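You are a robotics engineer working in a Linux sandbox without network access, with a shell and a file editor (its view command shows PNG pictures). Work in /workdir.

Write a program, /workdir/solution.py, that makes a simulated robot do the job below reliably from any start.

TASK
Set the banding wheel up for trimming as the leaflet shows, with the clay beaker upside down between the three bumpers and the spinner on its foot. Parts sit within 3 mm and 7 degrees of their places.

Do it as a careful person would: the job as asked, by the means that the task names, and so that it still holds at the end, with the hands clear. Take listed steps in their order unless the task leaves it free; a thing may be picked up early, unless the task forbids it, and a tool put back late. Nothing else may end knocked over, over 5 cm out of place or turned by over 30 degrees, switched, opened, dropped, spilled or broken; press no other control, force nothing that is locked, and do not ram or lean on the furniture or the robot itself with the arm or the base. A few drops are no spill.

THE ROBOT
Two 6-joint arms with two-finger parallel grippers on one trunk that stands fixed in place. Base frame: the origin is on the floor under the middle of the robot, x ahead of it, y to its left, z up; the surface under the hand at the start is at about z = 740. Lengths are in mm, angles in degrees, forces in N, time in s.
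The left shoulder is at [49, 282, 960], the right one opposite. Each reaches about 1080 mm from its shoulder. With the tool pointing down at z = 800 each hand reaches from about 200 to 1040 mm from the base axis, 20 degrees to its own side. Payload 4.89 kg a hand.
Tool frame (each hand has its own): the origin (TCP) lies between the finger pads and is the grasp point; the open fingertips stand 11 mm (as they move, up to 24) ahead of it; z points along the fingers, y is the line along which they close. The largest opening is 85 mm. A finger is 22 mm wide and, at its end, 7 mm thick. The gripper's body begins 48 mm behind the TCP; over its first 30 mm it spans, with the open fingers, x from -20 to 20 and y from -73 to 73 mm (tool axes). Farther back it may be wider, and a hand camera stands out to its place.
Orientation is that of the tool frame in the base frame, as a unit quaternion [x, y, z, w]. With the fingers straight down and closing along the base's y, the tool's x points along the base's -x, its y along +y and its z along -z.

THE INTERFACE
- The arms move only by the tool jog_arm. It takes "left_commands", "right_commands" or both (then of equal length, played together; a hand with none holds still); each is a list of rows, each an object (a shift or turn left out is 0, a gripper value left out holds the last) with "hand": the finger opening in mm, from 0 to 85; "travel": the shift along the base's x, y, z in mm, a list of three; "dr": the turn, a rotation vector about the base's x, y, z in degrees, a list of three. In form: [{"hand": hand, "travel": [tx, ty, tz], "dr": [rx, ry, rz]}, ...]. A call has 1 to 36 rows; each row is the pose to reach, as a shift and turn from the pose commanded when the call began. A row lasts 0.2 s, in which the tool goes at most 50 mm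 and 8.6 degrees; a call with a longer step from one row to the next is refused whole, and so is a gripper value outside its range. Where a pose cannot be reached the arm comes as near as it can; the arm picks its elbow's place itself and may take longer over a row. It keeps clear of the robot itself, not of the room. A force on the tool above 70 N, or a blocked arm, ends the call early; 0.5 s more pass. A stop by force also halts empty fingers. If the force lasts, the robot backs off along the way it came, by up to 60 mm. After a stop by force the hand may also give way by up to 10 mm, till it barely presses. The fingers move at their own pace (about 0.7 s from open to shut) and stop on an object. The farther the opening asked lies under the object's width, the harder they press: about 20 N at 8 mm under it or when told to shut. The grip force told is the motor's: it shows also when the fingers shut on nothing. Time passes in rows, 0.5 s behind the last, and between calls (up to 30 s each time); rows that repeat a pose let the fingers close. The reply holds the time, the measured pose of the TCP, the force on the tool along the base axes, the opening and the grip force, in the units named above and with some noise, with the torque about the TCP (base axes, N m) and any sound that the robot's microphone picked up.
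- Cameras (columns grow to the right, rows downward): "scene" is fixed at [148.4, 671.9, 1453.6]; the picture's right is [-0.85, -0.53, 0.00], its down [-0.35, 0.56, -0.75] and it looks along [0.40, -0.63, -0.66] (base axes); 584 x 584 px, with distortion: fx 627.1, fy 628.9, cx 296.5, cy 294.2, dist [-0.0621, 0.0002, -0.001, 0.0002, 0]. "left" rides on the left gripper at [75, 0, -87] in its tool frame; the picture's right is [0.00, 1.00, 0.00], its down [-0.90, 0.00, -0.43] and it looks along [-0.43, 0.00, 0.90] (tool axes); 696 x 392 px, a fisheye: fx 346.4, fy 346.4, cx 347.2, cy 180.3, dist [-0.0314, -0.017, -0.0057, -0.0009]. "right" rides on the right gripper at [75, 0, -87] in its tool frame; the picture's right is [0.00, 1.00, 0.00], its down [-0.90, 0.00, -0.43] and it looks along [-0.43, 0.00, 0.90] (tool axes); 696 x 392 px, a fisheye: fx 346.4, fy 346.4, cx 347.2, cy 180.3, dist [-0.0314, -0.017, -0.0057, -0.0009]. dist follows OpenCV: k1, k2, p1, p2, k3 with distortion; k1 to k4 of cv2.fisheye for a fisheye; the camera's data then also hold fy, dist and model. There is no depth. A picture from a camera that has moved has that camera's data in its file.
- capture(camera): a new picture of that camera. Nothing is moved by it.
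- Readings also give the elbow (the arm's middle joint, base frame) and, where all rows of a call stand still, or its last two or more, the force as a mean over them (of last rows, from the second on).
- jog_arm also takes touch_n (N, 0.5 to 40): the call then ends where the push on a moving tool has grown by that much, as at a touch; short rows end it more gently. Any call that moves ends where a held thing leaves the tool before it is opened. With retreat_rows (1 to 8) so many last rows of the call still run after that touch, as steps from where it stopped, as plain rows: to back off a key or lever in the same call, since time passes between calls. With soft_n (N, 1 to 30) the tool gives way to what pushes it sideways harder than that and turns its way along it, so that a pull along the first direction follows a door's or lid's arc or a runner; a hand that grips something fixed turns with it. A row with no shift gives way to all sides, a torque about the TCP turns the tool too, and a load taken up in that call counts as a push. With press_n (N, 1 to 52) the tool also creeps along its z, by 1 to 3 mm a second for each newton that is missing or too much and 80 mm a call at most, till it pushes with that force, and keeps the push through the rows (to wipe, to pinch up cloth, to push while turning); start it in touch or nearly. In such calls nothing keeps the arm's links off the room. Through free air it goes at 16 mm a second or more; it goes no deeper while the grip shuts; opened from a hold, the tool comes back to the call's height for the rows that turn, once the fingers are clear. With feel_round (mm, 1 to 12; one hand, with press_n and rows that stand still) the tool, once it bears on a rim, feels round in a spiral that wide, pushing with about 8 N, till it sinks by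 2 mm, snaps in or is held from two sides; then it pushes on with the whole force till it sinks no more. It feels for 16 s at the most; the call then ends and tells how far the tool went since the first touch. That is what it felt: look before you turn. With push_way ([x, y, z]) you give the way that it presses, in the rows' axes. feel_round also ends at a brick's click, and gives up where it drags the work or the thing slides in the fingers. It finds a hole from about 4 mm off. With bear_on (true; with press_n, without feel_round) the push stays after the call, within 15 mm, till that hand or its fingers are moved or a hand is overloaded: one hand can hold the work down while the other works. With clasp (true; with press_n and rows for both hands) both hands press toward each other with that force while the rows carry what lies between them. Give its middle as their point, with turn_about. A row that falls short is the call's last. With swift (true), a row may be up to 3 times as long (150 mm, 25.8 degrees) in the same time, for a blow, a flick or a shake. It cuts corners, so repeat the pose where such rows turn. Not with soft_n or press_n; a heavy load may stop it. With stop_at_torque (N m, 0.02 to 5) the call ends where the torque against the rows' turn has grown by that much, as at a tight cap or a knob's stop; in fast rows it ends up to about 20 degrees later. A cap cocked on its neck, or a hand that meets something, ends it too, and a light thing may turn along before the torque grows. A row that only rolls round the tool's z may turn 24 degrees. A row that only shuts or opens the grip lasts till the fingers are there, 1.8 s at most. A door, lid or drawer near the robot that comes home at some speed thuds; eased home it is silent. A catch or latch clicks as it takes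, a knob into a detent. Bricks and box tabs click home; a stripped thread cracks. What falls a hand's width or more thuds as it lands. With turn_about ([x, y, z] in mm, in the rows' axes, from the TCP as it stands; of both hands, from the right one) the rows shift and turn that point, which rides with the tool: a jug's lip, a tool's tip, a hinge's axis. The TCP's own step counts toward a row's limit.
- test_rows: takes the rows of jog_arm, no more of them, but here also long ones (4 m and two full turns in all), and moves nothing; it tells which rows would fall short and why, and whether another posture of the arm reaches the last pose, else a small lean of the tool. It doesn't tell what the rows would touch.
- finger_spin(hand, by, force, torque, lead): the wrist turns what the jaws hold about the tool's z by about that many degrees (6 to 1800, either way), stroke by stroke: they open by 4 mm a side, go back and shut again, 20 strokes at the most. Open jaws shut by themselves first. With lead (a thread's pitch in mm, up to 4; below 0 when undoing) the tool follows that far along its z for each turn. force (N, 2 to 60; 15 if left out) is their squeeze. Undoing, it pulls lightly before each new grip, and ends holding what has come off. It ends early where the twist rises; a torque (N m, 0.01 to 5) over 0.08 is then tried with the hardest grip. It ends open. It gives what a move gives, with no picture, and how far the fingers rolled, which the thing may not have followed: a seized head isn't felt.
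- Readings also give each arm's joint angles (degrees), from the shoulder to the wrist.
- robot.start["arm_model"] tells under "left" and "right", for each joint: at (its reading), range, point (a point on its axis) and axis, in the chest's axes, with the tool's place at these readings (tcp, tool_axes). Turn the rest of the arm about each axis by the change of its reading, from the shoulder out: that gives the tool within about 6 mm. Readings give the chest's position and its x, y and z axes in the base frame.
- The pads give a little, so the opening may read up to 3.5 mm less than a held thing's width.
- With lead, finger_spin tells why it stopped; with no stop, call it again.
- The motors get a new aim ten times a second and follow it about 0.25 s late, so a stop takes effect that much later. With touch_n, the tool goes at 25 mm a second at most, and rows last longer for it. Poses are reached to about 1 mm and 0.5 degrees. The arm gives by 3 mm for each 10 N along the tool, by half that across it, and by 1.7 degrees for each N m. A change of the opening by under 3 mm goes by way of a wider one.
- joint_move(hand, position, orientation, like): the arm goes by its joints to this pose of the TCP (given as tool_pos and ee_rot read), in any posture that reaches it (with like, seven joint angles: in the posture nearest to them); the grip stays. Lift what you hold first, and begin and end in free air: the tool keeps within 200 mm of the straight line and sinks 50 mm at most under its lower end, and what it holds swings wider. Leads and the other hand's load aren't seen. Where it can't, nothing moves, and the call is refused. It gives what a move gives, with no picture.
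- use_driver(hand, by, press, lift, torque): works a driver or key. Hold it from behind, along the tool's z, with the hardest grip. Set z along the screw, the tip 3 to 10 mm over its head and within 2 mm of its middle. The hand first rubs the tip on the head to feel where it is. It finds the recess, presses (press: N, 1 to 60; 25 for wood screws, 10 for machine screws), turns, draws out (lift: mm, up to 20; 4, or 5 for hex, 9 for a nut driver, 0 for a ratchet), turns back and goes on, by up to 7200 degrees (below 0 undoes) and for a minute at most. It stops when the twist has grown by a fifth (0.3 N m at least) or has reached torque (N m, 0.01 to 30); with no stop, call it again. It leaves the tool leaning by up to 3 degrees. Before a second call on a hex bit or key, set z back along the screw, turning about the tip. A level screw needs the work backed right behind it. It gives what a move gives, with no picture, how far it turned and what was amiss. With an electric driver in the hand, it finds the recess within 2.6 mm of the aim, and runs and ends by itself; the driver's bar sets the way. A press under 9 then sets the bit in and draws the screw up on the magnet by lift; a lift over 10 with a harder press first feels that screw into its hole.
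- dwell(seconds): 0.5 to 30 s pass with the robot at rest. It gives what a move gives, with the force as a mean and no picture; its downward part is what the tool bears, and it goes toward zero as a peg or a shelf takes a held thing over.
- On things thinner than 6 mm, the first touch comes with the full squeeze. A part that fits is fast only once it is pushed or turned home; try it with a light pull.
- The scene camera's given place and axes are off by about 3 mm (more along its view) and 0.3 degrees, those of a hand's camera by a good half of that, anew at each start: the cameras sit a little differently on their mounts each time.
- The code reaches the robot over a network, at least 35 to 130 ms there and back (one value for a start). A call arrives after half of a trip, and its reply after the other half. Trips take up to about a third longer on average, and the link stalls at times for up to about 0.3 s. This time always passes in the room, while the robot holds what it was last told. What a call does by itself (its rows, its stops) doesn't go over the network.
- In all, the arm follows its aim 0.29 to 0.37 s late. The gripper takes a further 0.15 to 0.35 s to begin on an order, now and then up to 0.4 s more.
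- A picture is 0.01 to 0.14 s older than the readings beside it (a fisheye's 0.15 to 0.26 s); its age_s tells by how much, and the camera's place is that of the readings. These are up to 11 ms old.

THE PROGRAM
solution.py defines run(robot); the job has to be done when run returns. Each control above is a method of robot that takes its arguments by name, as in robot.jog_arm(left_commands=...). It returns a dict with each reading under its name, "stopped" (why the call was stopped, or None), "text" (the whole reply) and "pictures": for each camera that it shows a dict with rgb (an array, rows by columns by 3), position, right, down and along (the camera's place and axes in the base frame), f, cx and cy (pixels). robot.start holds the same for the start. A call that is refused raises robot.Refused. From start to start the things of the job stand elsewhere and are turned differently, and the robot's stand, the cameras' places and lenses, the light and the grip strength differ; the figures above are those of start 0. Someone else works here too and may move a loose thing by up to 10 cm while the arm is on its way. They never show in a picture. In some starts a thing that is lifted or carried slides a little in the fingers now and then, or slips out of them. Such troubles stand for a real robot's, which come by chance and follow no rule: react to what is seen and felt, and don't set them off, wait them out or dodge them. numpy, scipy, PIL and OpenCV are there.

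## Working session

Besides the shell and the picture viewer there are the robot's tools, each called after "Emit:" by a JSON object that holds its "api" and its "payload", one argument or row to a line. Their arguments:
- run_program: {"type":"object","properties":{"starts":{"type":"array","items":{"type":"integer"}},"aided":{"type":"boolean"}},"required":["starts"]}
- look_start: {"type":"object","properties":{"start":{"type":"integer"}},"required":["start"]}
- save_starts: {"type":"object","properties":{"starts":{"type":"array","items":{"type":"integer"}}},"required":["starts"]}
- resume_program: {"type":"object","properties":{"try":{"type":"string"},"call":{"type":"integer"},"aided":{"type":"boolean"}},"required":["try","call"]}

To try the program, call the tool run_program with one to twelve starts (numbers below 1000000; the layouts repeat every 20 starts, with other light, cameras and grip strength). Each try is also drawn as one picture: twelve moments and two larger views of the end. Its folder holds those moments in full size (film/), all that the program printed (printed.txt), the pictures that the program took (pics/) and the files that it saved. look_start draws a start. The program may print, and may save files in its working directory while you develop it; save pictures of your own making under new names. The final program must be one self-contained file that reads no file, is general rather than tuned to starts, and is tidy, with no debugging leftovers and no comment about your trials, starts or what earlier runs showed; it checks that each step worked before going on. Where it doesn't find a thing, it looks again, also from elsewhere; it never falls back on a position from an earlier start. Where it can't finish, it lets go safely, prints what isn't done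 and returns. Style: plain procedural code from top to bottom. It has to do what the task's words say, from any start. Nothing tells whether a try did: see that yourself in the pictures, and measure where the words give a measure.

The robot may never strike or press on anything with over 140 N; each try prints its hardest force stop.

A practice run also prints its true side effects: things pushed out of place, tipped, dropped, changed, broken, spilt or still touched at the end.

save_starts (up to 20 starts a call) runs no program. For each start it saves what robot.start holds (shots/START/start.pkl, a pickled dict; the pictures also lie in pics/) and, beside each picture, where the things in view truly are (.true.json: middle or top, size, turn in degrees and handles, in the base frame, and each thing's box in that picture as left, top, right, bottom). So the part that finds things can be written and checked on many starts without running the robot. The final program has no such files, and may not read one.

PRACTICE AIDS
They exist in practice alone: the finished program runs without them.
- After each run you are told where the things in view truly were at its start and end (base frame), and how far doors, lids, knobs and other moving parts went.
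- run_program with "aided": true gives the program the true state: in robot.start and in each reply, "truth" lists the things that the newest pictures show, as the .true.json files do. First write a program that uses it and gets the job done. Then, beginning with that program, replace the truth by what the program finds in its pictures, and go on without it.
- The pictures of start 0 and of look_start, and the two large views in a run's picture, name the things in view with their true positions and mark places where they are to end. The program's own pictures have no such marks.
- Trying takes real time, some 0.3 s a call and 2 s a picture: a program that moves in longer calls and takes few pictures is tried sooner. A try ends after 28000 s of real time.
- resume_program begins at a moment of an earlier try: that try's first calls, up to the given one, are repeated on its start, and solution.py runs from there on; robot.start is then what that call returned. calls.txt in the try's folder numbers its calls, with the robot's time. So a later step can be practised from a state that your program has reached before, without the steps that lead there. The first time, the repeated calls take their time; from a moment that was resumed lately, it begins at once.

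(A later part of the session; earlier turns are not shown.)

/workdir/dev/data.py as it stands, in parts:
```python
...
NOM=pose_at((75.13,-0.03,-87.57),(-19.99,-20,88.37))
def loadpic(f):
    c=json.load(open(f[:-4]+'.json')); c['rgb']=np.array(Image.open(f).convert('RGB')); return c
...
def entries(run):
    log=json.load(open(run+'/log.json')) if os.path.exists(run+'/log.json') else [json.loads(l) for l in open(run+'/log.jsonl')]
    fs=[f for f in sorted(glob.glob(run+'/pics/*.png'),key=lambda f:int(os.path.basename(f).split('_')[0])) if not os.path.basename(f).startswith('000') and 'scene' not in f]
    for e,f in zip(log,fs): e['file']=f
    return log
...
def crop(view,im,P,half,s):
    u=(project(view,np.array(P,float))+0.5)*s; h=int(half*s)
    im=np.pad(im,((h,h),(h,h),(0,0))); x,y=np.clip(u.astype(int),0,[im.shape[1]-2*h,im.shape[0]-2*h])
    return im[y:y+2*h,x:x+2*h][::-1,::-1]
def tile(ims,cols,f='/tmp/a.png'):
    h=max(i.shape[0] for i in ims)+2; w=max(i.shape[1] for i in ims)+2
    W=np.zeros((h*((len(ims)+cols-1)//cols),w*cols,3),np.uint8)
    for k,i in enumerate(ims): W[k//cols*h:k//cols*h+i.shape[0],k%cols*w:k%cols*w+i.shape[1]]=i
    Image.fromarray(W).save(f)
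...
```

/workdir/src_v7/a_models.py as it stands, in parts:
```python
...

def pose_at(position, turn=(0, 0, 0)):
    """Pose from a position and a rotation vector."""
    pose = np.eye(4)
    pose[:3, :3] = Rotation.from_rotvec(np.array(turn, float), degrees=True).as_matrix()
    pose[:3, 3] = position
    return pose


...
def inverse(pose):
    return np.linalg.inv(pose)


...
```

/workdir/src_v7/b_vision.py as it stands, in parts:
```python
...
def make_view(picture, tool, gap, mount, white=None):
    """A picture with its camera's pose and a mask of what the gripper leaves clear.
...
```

View /tmp/a.png

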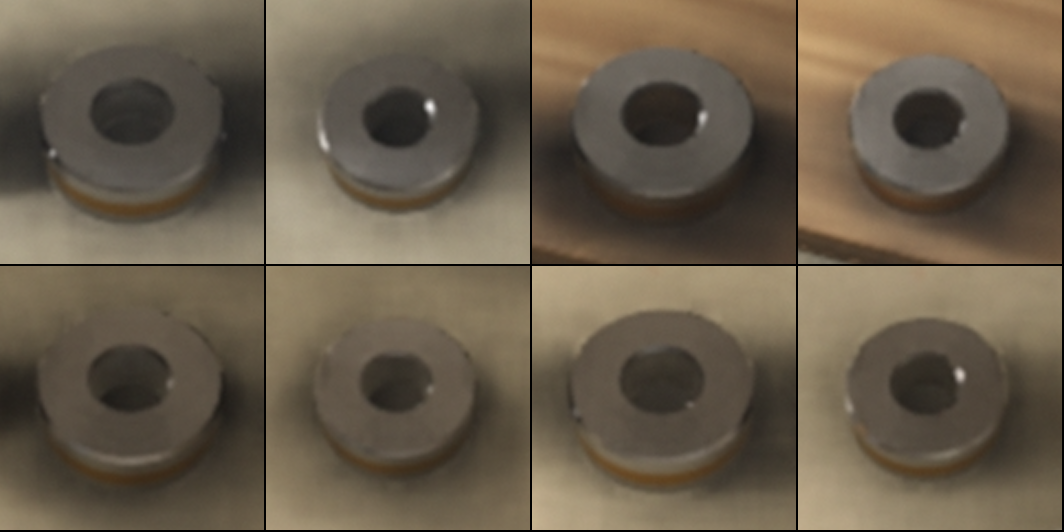

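Emit:
{"api": "run_program", "payload": {
  "starts": [221,223,224,225,226,227,228,229,234,237,238,239]
}}

```text
start 221: the program ran to its end; ended at 781 s after 429 calls; force stops 0; side effects: none; picture: runs/036_start221/film.png
truly, at the start (base frame, mm): wheel stand middle [374.0, 17.0, 781.0], turned -104.0 degrees; splash pan middle [439.0, 240.0, 768.0], turned 177.0 degrees; thrust bearing middle [690.0, -349.0, 746.0], turned -167.0 degrees; banding wheel head middle [433.0, -173.0, 756.0], turned 9.0 degrees; wheel bat middle [565.0, -405.0, 763.0], turned -88.0 degrees; bat pin middle [690.0, -130.0, 758.0], turned -90.0 degrees; centring post middle [786.0, -244.0, 761.0], turned -111.0 degrees; rubber bumper middle [646.0, 80.0, 748.0], turned 15.0 degrees; bat pin middle [592.0, -101.0, 752.0], turned -38.0 degrees; centring post middle [530.0, 75.0, 761.0], turned -92.0 degrees; rubber bumper middle [640.0, 307.0, 748.0], turned -121.0 degrees; bat pin middle [690.0, -200.0, 758.0], turned -90.0 degrees; centring post middle [481.0, 24.0, 761.0], turned -131.0 degrees; rubber bumper middle [682.0, 418.0, 748.0], turned -88.0 degrees; clay beaker middle [435.0, 431.0, 773.0], turned -62.0 degrees; trimming spinner middle [623.0, 369.0, 747.0], turned -140.0 degrees
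truly, at the end (base frame, mm): splash pan middle [374.0, 17.0, 788.0], turned 146.0 degrees; banding wheel head middle [375.0, 17.0, 818.0], turned 14.0 degrees; wheel bat middle [374.0, 16.0, 839.0], turned 14.0 degrees; bat pin middle [435.0, -1.0, 837.0], turned -75.0 degrees; centring post middle [384.0, -26.0, 856.0], turned -79.0 degrees; rubber bumper middle [332.0, 28.0, 866.0], turned 29.0 degrees; bat pin middle [359.0, 77.0, 837.0], turned -7.0 degrees; centring post middle [405.0, 46.0, 856.0], turned -18.0 degrees; rubber bumper middle [406.0, 45.0, 866.0], turned -152.0 degrees; bat pin middle [329.0, -28.0, 837.0], turned -60.0 degrees; centring post middle [333.0, 28.0, 856.0], turned -131.0 degrees; rubber bumper middle [384.0, -26.0, 866.0], turned -151.0 degrees; clay beaker middle [374.0, 16.0, 877.0], turned -153.0 degrees; trimming spinner middle [373.0, 16.0, 913.0], turned -177.0 degrees; bat rest middle [563.0, -406.0, 749.0], turned -87.0 degrees
Setback: the bearing is not where it was
Setback: the bat slipped out of the fingers
The wheel is set up.

start 223: the program ran to its end; ended at 670 s after 397 calls; force stops 0; side effects: none; picture: runs/036_start223/film.png
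truly, at the start (base frame, mm): wheel stand middle [572.0, -35.0, 781.0], turned -107.0 degrees; splash pan middle [586.0, 173.0, 768.0], turned -89.0 degrees; thrust bearing middle [807.0, -310.0, 761.0], turned -180.0 degrees; banding wheel head middle [544.0, -234.0, 756.0], turned 71.0 degrees; wheel bat middle [615.0, -463.0, 763.0], turned -82.0 degrees; bat pin middle [726.0, -99.0, 752.0], turned -8.0 degrees; centring post middle [866.0, -361.0, 761.0], turned 149.0 degrees; rubber bumper middle [754.0, 41.0, 748.0], turned 33.0 degrees; bat pin middle [770.0, -227.0, 758.0], turned -91.0 degrees; centring post middle [799.0, -44.0, 761.0], turned -158.0 degrees; rubber bumper middle [833.0, 214.0, 748.0], turned -113.0 degrees; bat pin middle [769.0, -262.0, 758.0], turned -91.0 degrees; centring post middle [835.0, -142.0, 761.0], turned -172.0 degrees; rubber bumper middle [840.0, 290.0, 748.0], turned -110.0 degrees; clay beaker middle [538.0, 381.0, 773.0], turned -102.0 degrees; trimming spinner middle [640.0, 346.0, 747.0], turned -143.0 degrees
truly, at the end (base frame, mm): splash pan middle [572.0, -34.0, 788.0], turned -104.0 degrees; banding wheel head middle [572.0, -35.0, 818.0], turned 120.0 degrees; wheel bat middle [572.0, -36.0, 839.0], turned 0.0 degrees; bat pin middle [572.0, 28.0, 837.0], turned -9.0 degrees; rubber bumper middle [535.0, -14.0, 866.0], turned -12.0 degrees; bat pin middle [627.0, -66.0, 837.0], turned -152.0 degrees; centring post middle [535.0, -14.0, 856.0], turned -142.0 degrees; rubber bumper middle [610.0, -13.0, 866.0], turned -143.0 degrees; bat pin middle [518.0, -67.0, 837.0], turned -59.0 degrees; centring post middle [572.0, -79.0, 856.0], turned -157.0 degrees; rubber bumper middle [572.0, -79.0, 866.0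], turned -139.0 degrees; clay beaker middle [572.0, -35.0, 877.0], turned -147.0 degrees; trimming spinner middle [572.0, -35.0, 913.0], turned -173.0 degrees; bat rest middle [614.0, -462.0, 749.0], turned -81.0 degrees
The wheel is set up.

start 224: the program ran to its end; ended at 624 s after 349 calls; force stops 0; side effects: none; picture: runs/036_start224/film.png
truly, at the start (base frame, mm): wheel stand middle [690.0, -48.0, 781.0], turned -43.0 degrees; splash pan middle [633.0, 180.0, 768.0], turned -96.0 degrees; thrust bearing middle [823.0, -386.0, 746.0], turned -85.0 degrees; banding wheel head middle [579.0, -238.0, 756.0], turned -89.0 degrees; wheel bat middle [625.0, -483.0, 763.0], turned -75.0 degrees; bat pin middle [827.0, -132.0, 758.0], turned -90.0 degrees; centring post middle [827.0, 86.0, 761.0], turned 111.0 degrees; rubber bumper middle [847.0, 8.0, 748.0], turned -90.0 degrees; bat pin middle [827.0, -167.0, 758.0], turned -90.0 degrees; centring post middle [845.0, -30.0, 761.0], turned -74.0 degrees; rubber bumper middle [905.0, 320.0, 748.0], turned -15.0 degrees; bat pin middle [827.0, -202.0, 758.0], turned -90.0 degrees; centring post middle [716.0, -172.0, 761.0], turned -125.0 degrees; rubber bumper middle [850.0, 380.0, 748.0], turned -107.0 degrees; clay beaker middle [578.0, 365.0, 773.0], turned -102.0 degrees; trimming spinner middle [689.0, 359.0, 747.0], turned -62.0 degrees
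truly, at the end (base frame, mm): splash pan middle [689.0, -48.0, 788.0], turned -111.0 degrees; banding wheel head middle [690.0, -48.0, 818.0], turned -75.0 degrees; wheel bat middle [689.0, -48.0, 839.0], turned -75.0 degrees; bat pin middle [674.0, -109.0, 837.0], turned -180.0 degrees; centring post middle [700.0, -6.0, 856.0], turned 97.0 degrees; rubber bumper middle [648.0, -60.0, 866.0], turned 1.0 degrees; bat pin middle [751.0, -32.0, 837.0], turned -149.0 degrees; centring post middle [648.0, -60.0, 856.0], turned -119.0 degrees; rubber bumper middle [700.0, -6.0, 866.0], turned -44.0 degrees; bat pin middle [645.0, -4.0, 837.0], turned -60.0 degrees; centring post middle [720.0, -78.0, 856.0], turned 146.0 degrees; rubber bumper middle [720.0, -78.0, 866.0], turned -136.0 degrees; clay beaker middle [689.0, -49.0, 877.0], turned -160.0 degrees; trimming spinner middle [688.0, -49.0, 913.0], turned -91.0 degrees; bat rest middle [625.0, -483.0, 749.0], turned -75.0 degrees
The wheel is set up.

start 225: the program ran to its end; ended at 766 s after 440 calls; force stops 0; side effects: none; picture: runs/036_start225/film.png
truly, at the start (base frame, mm): wheel stand middle [750.0, 0.0, 781.0], turned 87.0 degrees; splash pan middle [389.0, 160.0, 768.0], turned -164.0 degrees; thrust bearing middle [674.0, -193.0, 746.0], turned 175.0 degrees; banding wheel head middle [468.0, -237.0, 756.0], turned 101.0 degrees; wheel bat middle [529.0, -467.0, 763.0], turned -85.0 degrees; bat pin middle [745.0, -157.0, 758.0], turned -90.0 degrees; centring post middle [537.0, -65.0, 761.0], turned 60.0 degrees; rubber bumper middle [701.0, 126.0, 748.0], turned -118.0 degrees; bat pin middle [745.0, -192.0, 758.0], turned -90.0 degrees; centring post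 middle [796.0, -364.0, 747.0], turned 173.0 degrees; rubber bumper middle [688.0, 291.0, 748.0], turned 113.0 degrees; bat pin middle [746.0, -227.0, 758.0], turned -90.0 degrees; centring post middle [634.0, 72.0, 761.0], turned 155.0 degrees; rubber bumper middle [741.0, 328.0, 748.0], turned -89.0 degrees; clay beaker middle [537.0, 366.0, 773.0], turned -80.0 degrees; trimming spinner middle [620.0, 342.0, 747.0], turned -58.0 degrees
truly, at the end (base frame, mm): wheel stand middle [750.0, 0.0, 781.0], turned 87.0 degrees; splash pan middle [749.0, 0.0, 788.0], turned -164.0 degrees; thrust bearing middle [750.0, 0.0, 796.0], turned 175.0 degrees; banding wheel head middle [750.0, -1.0, 818.0], turned 106.0 degrees; wheel bat middle [750.0, -1.0, 839.0], turned -14.0 degrees; bat pin middle [795.0, -45.0, 837.0], turned -148.0 degrees; centring post middle [739.0, -43.0, 856.0], turned 45.0 degrees; rubber bumper middle [739.0, -43.0, 866.0], turned -72.0 degrees; bat pin middle [690.0, -18.0, 837.0], turned -148.0 degrees; centring post middle [719.0, 29.0, 856.0], turned -126.0 degrees; rubber bumper middle [719.0, 29.0, 866.0], turned 99.0 degrees; bat pin middle [765.0, 60.0, 837.0], turned -60.0 degrees; rubber bumper middle [792.0, 10.0, 866.0], turned -104.0 degrees; clay beaker middle [749.0, -1.0, 877.0], turned -140.0 degrees; trimming spinner middle [749.0, -1.0, 913.0], turned -87.0 degrees; bat rest middle [529.0, -466.0, 749.0], turned -85.0 degrees
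The wheel is set up.

start 226: the program ran to its end; ended at 675 s after 409 calls; force stops 0; side effects: none; picture: runs/036_start226/film.png
truly, at the start (base frame, mm): wheel stand middle [509.0, -137.0, 781.0], turned -174.0 degrees; splash pan middle [513.0, 75.0, 768.0], turned -91.0 degrees; thrust bearing middle [672.0, -149.0, 746.0], turned -65.0 degrees; banding wheel head middle [429.0, -326.0, 756.0], turned -28.0 degrees; wheel bat middle [495.0, -542.0, 763.0], turned -92.0 degrees; bat pin middle [605.0, -170.0, 752.0], turned -153.0 degrees; centring post middle [692.0, -86.0, 761.0], turned -42.0 degrees; rubber bumper middle [656.0, 44.0, 748.0], turned -163.0 degrees; bat pin middle [709.0, -329.0, 758.0], turned -94.0 degrees; centring post middle [752.0, -221.0, 761.0], turned 16.0 degrees; rubber bumper middle [720.0, 166.0, 748.0], turned -123.0 degrees; bat pin middle [707.0, -364.0, 758.0], turned -94.0 degrees; centring post middle [843.0, -379.0, 761.0], turned -94.0 degrees; rubber bumper middle [667.0, 306.0, 748.0], turned -123.0 degrees; clay beaker middle [460.0, 301.0, 773.0], turned 26.0 degrees; trimming spinner middle [585.0, 257.0, 747.0], turned -101.0 degrees
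truly, at the end (base frame, mm): splash pan middle [509.0, -136.0, 788.0], turned -106.0 degrees; banding wheel head middle [509.0, -137.0, 818.0], turned -17.0 degrees; wheel bat middle [509.0, -137.0, 839.0], turned -17.0 degrees; bat pin middle [448.0, -152.0, 837.0], turned -140.0 degrees; centring post middle [496.0, -178.0, 856.0], turned -90.0 degrees; rubber bumper middle [496.0, -178.0, 866.0], turned 179.0 degrees; bat pin middle [552.0, -184.0, 837.0], turned -3.0 degrees; centring post middle [551.0, -127.0, 856.0], turned 30.0 degrees; rubber bumper middle [552.0, -127.0, 866.0], turned -140.0 degrees; bat pin middle [528.0, -77.0, 837.0], turned -68.0 degrees; centring post middle [480.0, -106.0, 856.0], turned -127.0 degrees; rubber bumper middle [480.0, -105.0, 866.0], turned -170.0 degrees; clay beaker middle [509.0, -136.0, 877.0], turned -21.0 degrees; trimming spinner middle [509.0, -136.0, 913.0], turned -148.0 degrees; bat rest middle [495.0, -542.0, 749.0], turned -92.0 degrees; parts board middle [726.0, -370.0, 747.0], turned -94.0 degrees
Setback: the pin does not show in its seat
The wheel is set up.

start 227: the program ran to its end; ended at 756 s after 425 calls; force stops 0; side effects: none; picture: runs/036_start227/film.png
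truly, at the start (base frame, mm): wheel stand middle [594.0, -52.0, 781.0], turned -4.0 degrees; splash pan middle [605.0, 171.0, 768.0], turned 99.0 degrees; thrust bearing middle [805.0, -157.0, 756.0], turned 145.0 degrees; banding wheel head middle [583.0, -253.0, 756.0], turned 0.0 degrees; wheel bat middle [571.0, -478.0, 763.0], turned -88.0 degrees; bat pin middle [740.0, -180.0, 758.0], turned -90.0 degrees; centring post middle [792.0, -78.0, 761.0], turned -24.0 degrees; rubber bumper middle [762.0, 135.0, 748.0], turned 3.0 degrees; bat pin middle [709.0, -43.0, 752.0], turned -14.0 degrees; centring post middle [784.0, 31.0, 761.0], turned 95.0 degrees; rubber bumper middle [819.0, 347.0, 748.0], turned -63.0 degrees; bat pin middle [740.0, -250.0, 758.0], turned -90.0 degrees; centring post middle [847.0, -297.0, 761.0], turned 58.0 degrees; rubber bumper middle [730.0, 384.0, 748.0], turned -117.0 degrees; clay beaker middle [542.0, 348.0, 773.0], turned -79.0 degrees; trimming spinner middle [657.0, 337.0, 747.0], turned -179.0 degrees
truly, at the end (base frame, mm): splash pan middle [593.0, -52.0, 788.0], turned 84.0 degrees; banding wheel head middle [594.0, -52.0, 818.0], turned 1.0 degrees; wheel bat middle [593.0, -52.0, 839.0], turned 1.0 degrees; bat pin middle [593.0, 11.0, 837.0], turned -75.0 degrees; centring post middle [594.0, -95.0, 856.0], turned -24.0 degrees; rubber bumper middle [554.0, -31.0, 866.0], turned -11.0 degrees; bat pin middle [539.0, -84.0, 837.0], turned -13.0 degrees; centring post middle [555.0, -31.0, 856.0], turned 93.0 degrees; rubber bumper middle [593.0, -95.0, 866.0], turned -93.0 degrees; bat pin middle [648.0, -83.0, 837.0], turned -75.0 degrees; centring post middle [630.0, -30.0, 856.0], turned 104.0 degrees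; rubber bumper middle [630.0, -29.0, 866.0], turned -163.0 degrees; clay beaker middle [592.0, -51.0, 877.0], turned -108.0 degrees; trimming spinner middle [592.0, -51.0, 913.0], turned 152.0 degrees; bat rest middle [571.0, -478.0, 749.0], turned -88.0 degrees
The wheel is set up.

start 228: the program ran to its end; ended at 658 s after 375 calls; force stops 0; side effects: none; picture: runs/036_start228/film.png
truly, at the start (base frame, mm): wheel stand middle [406.0, -13.0, 781.0], turned 4.0 degrees; splash pan middle [549.0, 203.0, 768.0], turned -92.0 degrees; thrust bearing middle [749.0, -405.0, 746.0], turned -122.0 degrees; banding wheel head middle [452.0, -211.0, 756.0], turned -180.0 degrees; wheel bat middle [484.0, -414.0, 763.0], turned -89.0 degrees; bat pin middle [582.0, -113.0, 758.0], turned -81.0 degrees; centring post middle [693.0, 101.0, 761.0], turned 28.0 degrees; rubber bumper middle [742.0, -112.0, 748.0], turned 31.0 degrees; bat pin middle [642.0, -26.0, 752.0], turned -3.0 degrees; centring post middle [654.0, 34.0, 761.0], turned 132.0 degrees; rubber bumper middle [746.0, 315.0, 748.0], turned -25.0 degrees; bat pin middle [593.0, -182.0, 758.0], turned -81.0 degrees; centring post middle [520.0, -100.0, 761.0], turned -23.0 degrees; rubber bumper middle [617.0, 423.0, 748.0], turned -80.0 degrees; clay beaker middle [513.0, 401.0, 773.0], turned -111.0 degrees; trimming spinner middle [586.0, 350.0, 747.0], turned -64.0 degrees
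truly, at the end (base frame, mm): splash pan middle [406.0, -14.0, 788.0], turned -121.0 degrees; banding wheel head middle [406.0, -14.0, 818.0], turned -180.0 degrees; wheel bat middle [406.0, -14.0, 839.0], turned -60.0 degrees; bat pin middle [406.0, -77.0, 837.0], turned -65.0 degrees; centring post middle [406.0, 30.0, 856.0], turned 43.0 degrees; rubber bumper middle [444.0, -36.0, 866.0], turned 46.0 degrees; bat pin middle [351.0, 17.0, 837.0], turned 11.0 degrees; centring post middle [368.0, -35.0, 856.0], turned 132.0 degrees; rubber bumper middle [368.0, -35.0, 866.0], turned -69.0 degrees; bat pin middle [460.0, 18.0, 837.0], turned -66.0 degrees; centring post middle [443.0, -35.0, 856.0], turned -143.0 degrees; rubber bumper middle [406.0, 30.0, 866.0], turned -125.0 degrees; clay beaker middle [405.0, -13.0, 877.0], turned -155.0 degrees; trimming spinner middle [405.0, -13.0, 913.0], turned -108.0 degrees; bat rest middle [484.0, -414.0, 749.0], turned -89.0 degrees
Setback: the bearing is not where it was
The wheel is set up.

start 229: the program ran to its end; ended at 879 s after 513 calls; force stops 0; side effects: none; picture: runs/036_start229/film.png
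truly, at the start (base frame, mm): wheel stand middle [597.0, 24.0, 781.0], turned 1.0 degrees; splash pan middle [440.0, 218.0, 768.0], turned 90.0 degrees; thrust bearing middle [721.0, -158.0, 761.0], turned -97.0 degrees; banding wheel head middle [489.0, -188.0, 756.0], turned 116.0 degrees; wheel bat middle [559.0, -437.0, 763.0], turned -83.0 degrees; bat pin middle [685.0, -28.0, 752.0], turned -175.0 degrees; centring post middle [490.0, 26.0, 761.0], turned -121.0 degrees; rubber bumper middle [678.0, 141.0, 748.0], turned -145.0 degrees; bat pin middle [664.0, -152.0, 758.0], turned -93.0 degrees; centring post middle [474.0, -55.0, 761.0], turned 160.0 degrees; rubber bumper middle [781.0, 388.0, 748.0], turned -108.0 degrees; bat pin middle [662.0, -186.0, 758.0], turned -93.0 degrees; centring post middle [788.0, -242.0, 761.0], turned -66.0 degrees; rubber bumper middle [708.0, 419.0, 748.0], turned -84.0 degrees; clay beaker middle [617.0, 311.0, 773.0], turned -128.0 degrees; trimming spinner middle [693.0, 281.0, 747.0], turned -78.0 degrees
truly, at the end (base frame, mm): wheel stand middle [596.0, 24.0, 781.0], turned 1.0 degrees; splash pan middle [596.0, 25.0, 788.0], turned 105.0 degrees; banding wheel head middle [597.0, 24.0, 818.0], turned 120.0 degrees; wheel bat middle [597.0, 25.0, 839.0], turned 0.0 degrees; bat pin middle [651.0, -8.0, 837.0], turned -65.0 degrees; rubber bumper middle [597.0, -19.0, 866.0], turned -71.0 degrees; bat pin middle [542.0, -7.0, 837.0], turned -140.0 degrees; centring post middle [559.0, 47.0, 856.0], turned -170.0 degrees; rubber bumper middle [559.0, 46.0, 866.0], turned -124.0 degrees; bat pin middle [597.0, 87.0, 837.0], turned -78.0 degrees; centring post middle [597.0, -19.0, 856.0], turned -36.0 degrees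; rubber bumper middle [635.0, 46.0, 866.0], turned -115.0 degrees; clay beaker middle [598.0, 25.0, 877.0], turned -158.0 degrees; trimming spinner middle [597.0, 26.0, 913.0], turned -108.0 degrees; bat rest middle [560.0, -437.0, 749.0], turned -83.0 degrees
Setback: the pin slipped out of the fingers
Setback: the pan slipped out of the fingers
Setback: the left hand did not get where it was sent: stopped in row 3 (left hand): the held thing left the tool; the commanded pose is now the measured one
Setback: the pan is not where it was
The wheel is set up.

start 234: the program ran to its end; ended at 756 s after 419 calls; force stops 0; side effects: none; picture: runs/036_start234/film.png
truly, at the start (base frame, mm): wheel stand middle [496.0, -18.0, 781.0], turned -158.0 degrees; splash pan middle [563.0, 197.0, 768.0], turned -88.0 degrees; thrust bearing middle [758.0, -8.0, 746.0], turned -132.0 degrees; banding wheel head middle [492.0, -249.0, 756.0], turned 75.0 degrees; wheel bat middle [608.0, -475.0, 763.0], turned -109.0 degrees; bat pin middle [664.0, -71.0, 746.0], turned -175.0 degrees; centring post middle [616.0, -306.0, 761.0], turned -106.0 degrees; rubber bumper middle [727.0, 188.0, 748.0], turned 9.0 degrees; bat pin middle [683.0, -164.0, 758.0], turned -87.0 degrees; centring post middle [616.0, 66.0, 761.0], turned 132.0 degrees; rubber bumper middle [703.0, 255.0, 748.0], turned -96.0 degrees; bat pin middle [685.0, -199.0, 758.0], turned -87.0 degrees; centring post middle [686.0, -59.0, 761.0], turned 107.0 degrees; rubber bumper middle [561.0, 429.0, 748.0], turned -84.0 degrees; clay beaker middle [530.0, 357.0, 773.0], turned -109.0 degrees; trimming spinner middle [622.0, 337.0, 747.0], turned -89.0 degrees
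truly, at the end (base frame, mm): splash pan middle [495.0, -18.0, 788.0], turned -104.0 degrees; banding wheel head middle [495.0, -18.0, 818.0], turned 119.0 degrees; wheel bat middle [494.0, -18.0, 839.0], turned -1.0 degrees; bat pin middle [440.0, -48.0, 837.0], turned 117.0 degrees; centring post middle [532.0, 3.0, 856.0], turned -76.0 degrees; rubber bumper middle [457.0, 4.0, 866.0], turned -8.0 degrees; bat pin middle [496.0, 45.0, 837.0], turned -134.0 degrees; centring post middle [493.0, -62.0, 856.0], turned -79.0 degrees; rubber bumper middle [532.0, 3.0, 866.0], turned -128.0 degrees; bat pin middle [549.0, -51.0, 837.0], turned -79.0 degrees; centring post middle [457.0, 4.0, 856.0], turned 60.0 degrees; rubber bumper middle [493.0, -62.0, 866.0], turned -161.0 degrees; clay beaker middle [494.0, -18.0, 877.0], turned -155.0 degrees; trimming spinner middle [494.0, -18.0, 913.0], turned -97.0 degrees; bat rest middle [608.0, -475.0, 749.0], turned -109.0 degrees
Setback: the spinner slipped out of the fingers
The wheel is set up.

start 237: the program ran to its end; ended at 646 s after 361 calls; force stops 0; side effects: none; picture: runs/036_start237/film.png
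truly, at the start (base frame, mm): wheel stand middle [511.0, 32.0, 781.0], turned -133.0 degrees; splash pan middle [552.0, 257.0, 768.0], turned 0.0 degrees; thrust bearing middle [735.0, -35.0, 746.0], turned 12.0 degrees; banding wheel head middle [425.0, -171.0, 756.0], turned -3.0 degrees; wheel bat middle [626.0, -395.0, 763.0], turned -103.0 degrees; bat pin middle [715.0, -101.0, 758.0], turned -95.0 degrees; centring post middle [758.0, -350.0, 761.0], turned 81.0 degrees; rubber bumper middle [765.0, 218.0, 748.0], turned 124.0 degrees; bat pin middle [712.0, -136.0, 758.0], turned -95.0 degrees; centring post middle [638.0, -10.0, 761.0], turned 135.0 degrees; rubber bumper middle [784.0, 333.0, 748.0], turned -72.0 degrees; bat pin middle [709.0, -171.0, 758.0], turned -95.0 degrees; centring post middle [673.0, -37.0, 761.0], turned -22.0 degrees; rubber bumper middle [698.0, 401.0, 748.0], turned 105.0 degrees; clay beaker middle [510.0, 421.0, 773.0], turned -159.0 degrees; trimming spinner middle [593.0, 414.0, 747.0], turned -88.0 degrees
truly, at the end (base frame, mm): wheel stand middle [511.0, 32.0, 781.0], turned -133.0 degrees; splash pan middle [511.0, 33.0, 788.0], turned -30.0 degrees; banding wheel head middle [511.0, 32.0, 818.0], turned 0.0 degrees; wheel bat middle [512.0, 31.0, 839.0], turned 0.0 degrees; bat pin middle [566.0, 0.0, 837.0], turned -140.0 degrees; centring post middle [474.0, 53.0, 856.0], turned 108.0 degrees; rubber bumper middle [512.0, -13.0, 866.0], turned 94.0 degrees; bat pin middle [457.0, 0.0, 837.0], turned -125.0 degrees; centring post middle [512.0, -12.0, 856.0], turned 0.0 degrees; rubber bumper middle [473.0, 53.0, 866.0], turned -103.0 degrees; bat pin middle [511.0, 95.0, 837.0], turned -62.0 degrees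; centring post middle [549.0, 53.0, 856.0], turned -16.0 degrees; rubber bumper middle [549.0, 54.0, 866.0], turned 60.0 degrees; clay beaker middle [512.0, 32.0, 877.0], turned 156.0 degrees; trimming spinner middle [512.0, 32.0, 913.0], turned -131.0 degrees; bat rest middle [626.0, -395.0, 749.0], turned -103.0 degrees
The wheel is set up.

start 238: the program ran to its end; ended at 752 s after 417 calls; force stops 0; side effects: none; picture: runs/036_start238/film.png
truly, at the start (base frame, mm): wheel stand middle [462.0, -46.0, 781.0], turned -89.0 degrees; splash pan middle [514.0, 186.0, 768.0], turned -72.0 degrees; thrust bearing middle [636.0, -236.0, 746.0], turned 30.0 degrees; banding wheel head middle [492.0, -254.0, 756.0], turned 174.0 degrees; wheel bat middle [591.0, -483.0, 763.0], turned -121.0 degrees; bat pin middle [715.0, -168.0, 758.0], turned -83.0 degrees; centring post middle [803.0, 119.0, 761.0], turned -92.0 degrees; rubber bumper middle [616.0, -68.0, 748.0], turned 151.0 degrees; bat pin middle [720.0, -202.0, 758.0], turned -83.0 degrees; centring post middle [822.0, -156.0, 761.0], turned 88.0 degrees; rubber bumper middle [839.0, 275.0, 748.0], turned -94.0 degrees; bat pin middle [724.0, -237.0, 758.0], turned -83.0 degrees; centring post middle [739.0, -106.0, 747.0], turned 17.0 degrees; rubber bumper middle [773.0, 379.0, 748.0], turned -71.0 degrees; clay beaker middle [559.0, 396.0, 773.0], turned -76.0 degrees; trimming spinner middle [629.0, 355.0, 747.0], turned -76.0 degrees
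truly, at the end (base frame, mm): wheel stand middle [462.0, -46.0, 781.0], turned -89.0 degrees; splash pan middle [462.0, -46.0, 788.0], turned -87.0 degrees; thrust bearing middle [462.0, -46.0, 796.0], turned 60.0 degrees; banding wheel head middle [462.0, -46.0, 818.0], turned -180.0 degrees; wheel bat middle [461.0, -46.0, 839.0], turned -59.0 degrees; bat pin middle [516.0, -14.0, 837.0], turned -129.0 degrees; centring post middle [461.0, -2.0, 856.0], turned -106.0 degrees; rubber bumper middle [499.0, -67.0, 866.0], turned -74.0 degrees; bat pin middle [407.0, -15.0, 837.0], turned 22.0 degrees; centring post middle [425.0, -68.0, 856.0], turned 118.0 degrees; rubber bumper middle [461.0, -2.0, 866.0], turned -123.0 degrees; bat pin middle [462.0, -109.0, 837.0], turned -51.0 degrees; centring post middle [499.0, -67.0, 856.0], turned -7.0 degrees; rubber bumper middle [424.0, -68.0, 866.0], turned -117.0 degrees; clay beaker middle [462.0, -45.0, 877.0], turned -121.0 degrees; trimming spinner middle [460.0, -45.0, 913.0], turned -106.0 degrees
The wheel is set up.

start 239: the program ran to its end; ended at 686 s after 378 calls; force stops 0; side effects: none; picture: runs/036_start239/film.png
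truly, at the start (base frame, mm): wheel stand middle [789.0, 33.0, 781.0], turned -85.0 degrees; splash pan middle [531.0, 229.0, 768.0], turned -70.0 degrees; thrust bearing middle [788.0, -412.0, 746.0], turned -23.0 degrees; banding wheel head middle [582.0, -151.0, 756.0], turned -42.0 degrees; wheel bat middle [675.0, -390.0, 763.0], turned -90.0 degrees; bat pin middle [801.0, -136.0, 758.0], turned -93.0 degrees; centring post middle [675.0, 58.0, 761.0], turned 163.0 degrees; rubber bumper middle [726.0, 290.0, 748.0], turned 154.0 degrees; bat pin middle [799.0, -171.0, 758.0], turned -93.0 degrees; centring post middle [852.0, -67.0, 761.0], turned -104.0 degrees; rubber bumper middle [797.0, 244.0, 748.0], turned -50.0 degrees; bat pin middle [797.0, -206.0, 758.0], turned -93.0 degrees; centring post middle [557.0, -358.0, 761.0], turned 20.0 degrees; rubber bumper middle [810.0, 307.0, 748.0], turned -126.0 degrees; clay beaker middle [535.0, 419.0, 773.0], turned -91.0 degrees; trimming spinner middle [706.0, 415.0, 747.0], turned -94.0 degrees
truly, at the end (base frame, mm): wheel stand middle [789.0, 33.0, 781.0], turned -85.0 degrees; splash pan middle [788.0, 32.0, 788.0], turned -85.0 degrees; banding wheel head middle [789.0, 32.0, 818.0], turned 1.0 degrees; wheel bat middle [789.0, 32.0, 839.0], turned -120.0 degrees; bat pin middle [734.0, 0.0, 837.0], turned -152.0 degrees; rubber bumper middle [789.0, -11.0, 866.0], turned 140.0 degrees; bat pin middle [843.0, 1.0, 837.0], turned -47.0 degrees; centring post middle [789.0, -11.0, 856.0], turned 32.0 degrees; rubber bumper middle [751.0, 54.0, 866.0], turned -65.0 degrees; bat pin middle [789.0, 95.0, 837.0], turned 12.0 degrees; centring post middle [752.0, 54.0, 856.0], turned 66.0 degrees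; rubber bumper middle [827.0, 54.0, 866.0], turned -141.0 degrees; clay beaker middle [789.0, 32.0, 877.0], turned -135.0 degrees; trimming spinner middle [789.0, 32.0, 913.0], turned -123.0 degrees; bat rest middle [675.0, -390.0, 749.0], turned -90.0 degrees
The wheel is set up.
```

```bash
cd /workdir/dev && cat > t.py <<'EOF'
from data import *
ST={221:(374,17),223:(572,-35),224:(690,-48),225:(750,0),226:(509,-137),227:(594,-52),228:(406,-13),229:(597,24),234:(496,-18),237:(511,32),238:(462,-46),239:(789,33)}
ims=[]
for s,xy in ST.items():
    run='/workdir/runs/036_start%d'%s
    fs=[f for f in sorted(glob.glob(run+'/pics/*.png'),key=lambda f:int(os.path.basename(f).split('_')[0])) if 'scene' not in f]
    p=loadpic(fs[-1]); c=np.eye(4); c[:3]=np.array([p[k] for k in ('right','down','along','position')]).T
    v=make_view(p,c@inverse(NOM),85,NOM)
    im=crop(v,cv2.resize(p['rgb'],None,fx=1.2,fy=1.2,interpolation=cv2.INTER_CUBIC),(*xy,865),140,1.2).copy()
    cv2.putText(im,str(s),(4,20),0,0.7,(255,255,0),2); ims.append(im)
tile(ims,4)
EOF
python3 t.py
```

```text
(no output)
```

View /tmp/a.png

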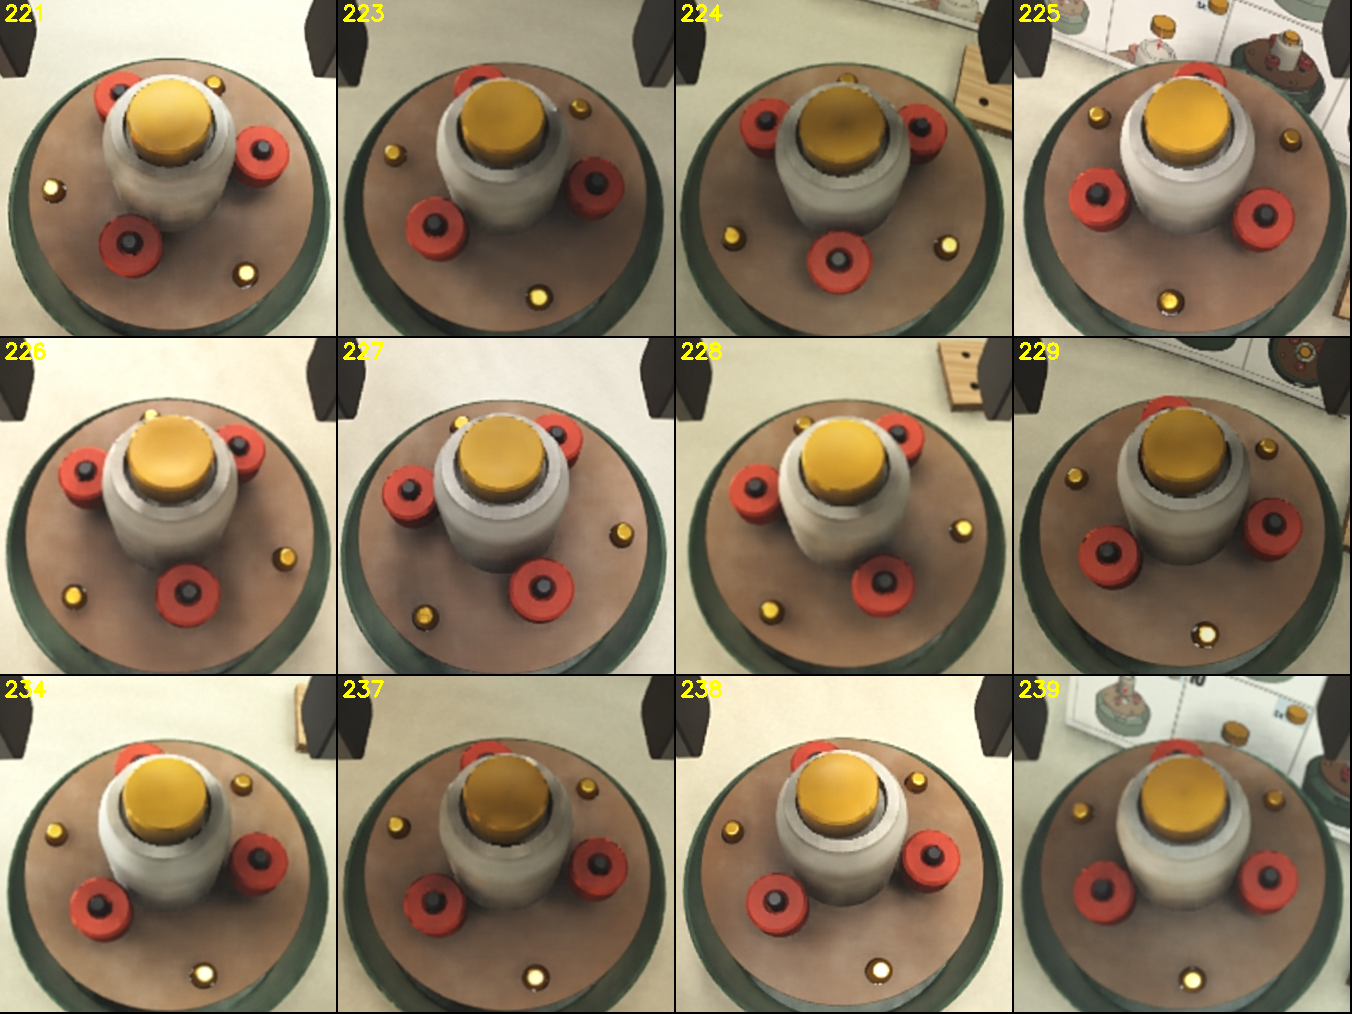

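```bash
cd /workdir/dev && python3 cen.py 032 2>&1 | tail -14 | cut -c1-170; python3 cen2.py 032 2>&1 | tail -14 | cut -c1-170; cat > t.py <<'EOF'
from data import *
run='/workdir/runs/036_start234'
fs=[f for f in sorted(glob.glob(run+'/pics/*.png'),key=lambda f:int(os.path.basename(f).split('_')[0])) if 'scene' not in f]
ims=[]
for f in fs[-18:]:
    p=loadpic(f); rgb=p['rgb'].astype(float); c=np.array(p['position'])
    m=(rgb[...,0]>1.15*rgb[...,1])&(rgb[...,1]>1.7*rgb[...,2]+5)
    lab,n=ndimage.label(ndimage.binary_opening(m,np.ones((5,5))))
    if not n: continue
    k=1+np.bincount(lab.ravel())[1:].argmax(); y,x=ndimage.center_of_mass(lab==k)
    im=np.pad(p['rgb'],((60,60),(60,60),(0,0)))[int(y):int(y)+120,int(x):int(x)+120][::-1,::-1]
    im=cv2.resize(im,None,fx=1.8,fy=1.8,interpolation=cv2.INTER_CUBIC); cv2.putText(im,os.path.basename(f)[:3],(4,16),0,0.5,(0,255,255),1); ims.append(im)
tile(ims,6)
EOF
python3 t.py
```

```text
('spinner', 'pick', 'track', 'spinner') 12 mean [ 0.52 -0.01] sd [0.34 0.35] max 1.1
('spinner', 'review', 'confirm', 'pan') 12 mean [-0.22  0.03] sd [0.26 0.31] max 0.9
('spinner', 'review', 'confirm', 'bat') 12 mean [0.18 0.09] sd [0.34 0.41] max 0.9
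('spinner', 'review', 'confirm', 'bumper') 36 mean [-0.14  0.09] sd [0.43 0.38] max 1.3
('spinner', 'review', 'confirm', 'beaker') 12 mean [-0.23 -0.12] sd [0.24 0.34] max 0.7
('spinner', 'insert', 'track', 'spinner') 11 mean [ 0.35 -0.31] sd [0.3  0.25] max 0.8
('spinner', 'insert', 'confirm', 'beaker') 11 mean [-0.18 -0.15] sd [0.29 0.37] max 0.8
('spinner', 'insert', 'align', '') 22 mean [0.   0.08] sd [0.3  0.42] max 1.3
('spinner', 'let_go', 'confirm', 'spinner') 11 mean [-0.06  0.18] sd [0.41 0.93] max 2.2
('spinner', 'review', 'confirm', 'spinner') 11 mean [ 0.21 -0.11] sd [0.32 0.51] max 0.9
('end', 'beaker-bat', '', '') 11 mean [0.09 0.18] sd [0.29 0.39] max 1.0
('end', 'spinner-beaker', '', '') 11 mean [-0.55  0.27] sd [0.5  0.45] max 1.4
('end', 'spinner-head', '', '') 11 mean [-0.73  0.73] sd [0.75 0.75] max 2.2
('end', 'bat-head', '', '') 11 mean [-0.27  0.27] sd [0.62 0.45] max 1.0
('bumper', 'foot-aim') 33 mean [ 0.24 -0.07] sd [0.63 0.53] max 2.2
('bumper', 'seen-foot') 33 mean [-0.37  0.06] sd [0.25 0.29] max 0.9
('bumper', 'true-foot') 33 mean [-0.2   0.15] sd [0.36 0.32] max 1.2
('bumper', 'true-aim') 33 mean [0.04 0.08] sd [0.56 0.57] max 1.9
('beaker', 'aligned-aim') 11 mean [ 0.02 -0.09] sd [0.3  0.32] max 0.6
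('beaker', 'foot-aim') 11 mean [0.05 0.02] sd [0.41 0.8 ] max 1.6
('beaker', 'seen-foot') 11 mean [-0.42 -0.06] sd [0.26 0.83] max 1.9
('beaker', 'true-foot') 11 mean [-0.11  0.14] sd [0.34 0.86] max 1.7
('beaker', 'true-aim') 11 mean [-0.06  0.16] sd [0.35 0.37] max 0.7
('spinner', 'aligned-aim') 11 mean [-0.01  0.03] sd [0.27 0.37] max 0.9
('spinner', 'foot-aim') 11 mean [ 0.18 -0.04] sd [0.52 0.5 ] max 1.5
('spinner', 'seen-foot') 11 mean [-0.74  0.66] sd [0.44 0.94] max 2.2
('spinner', 'true-foot') 11 mean [-0.68  0.47] sd [0.62 0.68] max 2.3
('spinner', 'true-aim') 11 mean [-0.5   0.43] sd [0.44 0.53] max 1.6
```

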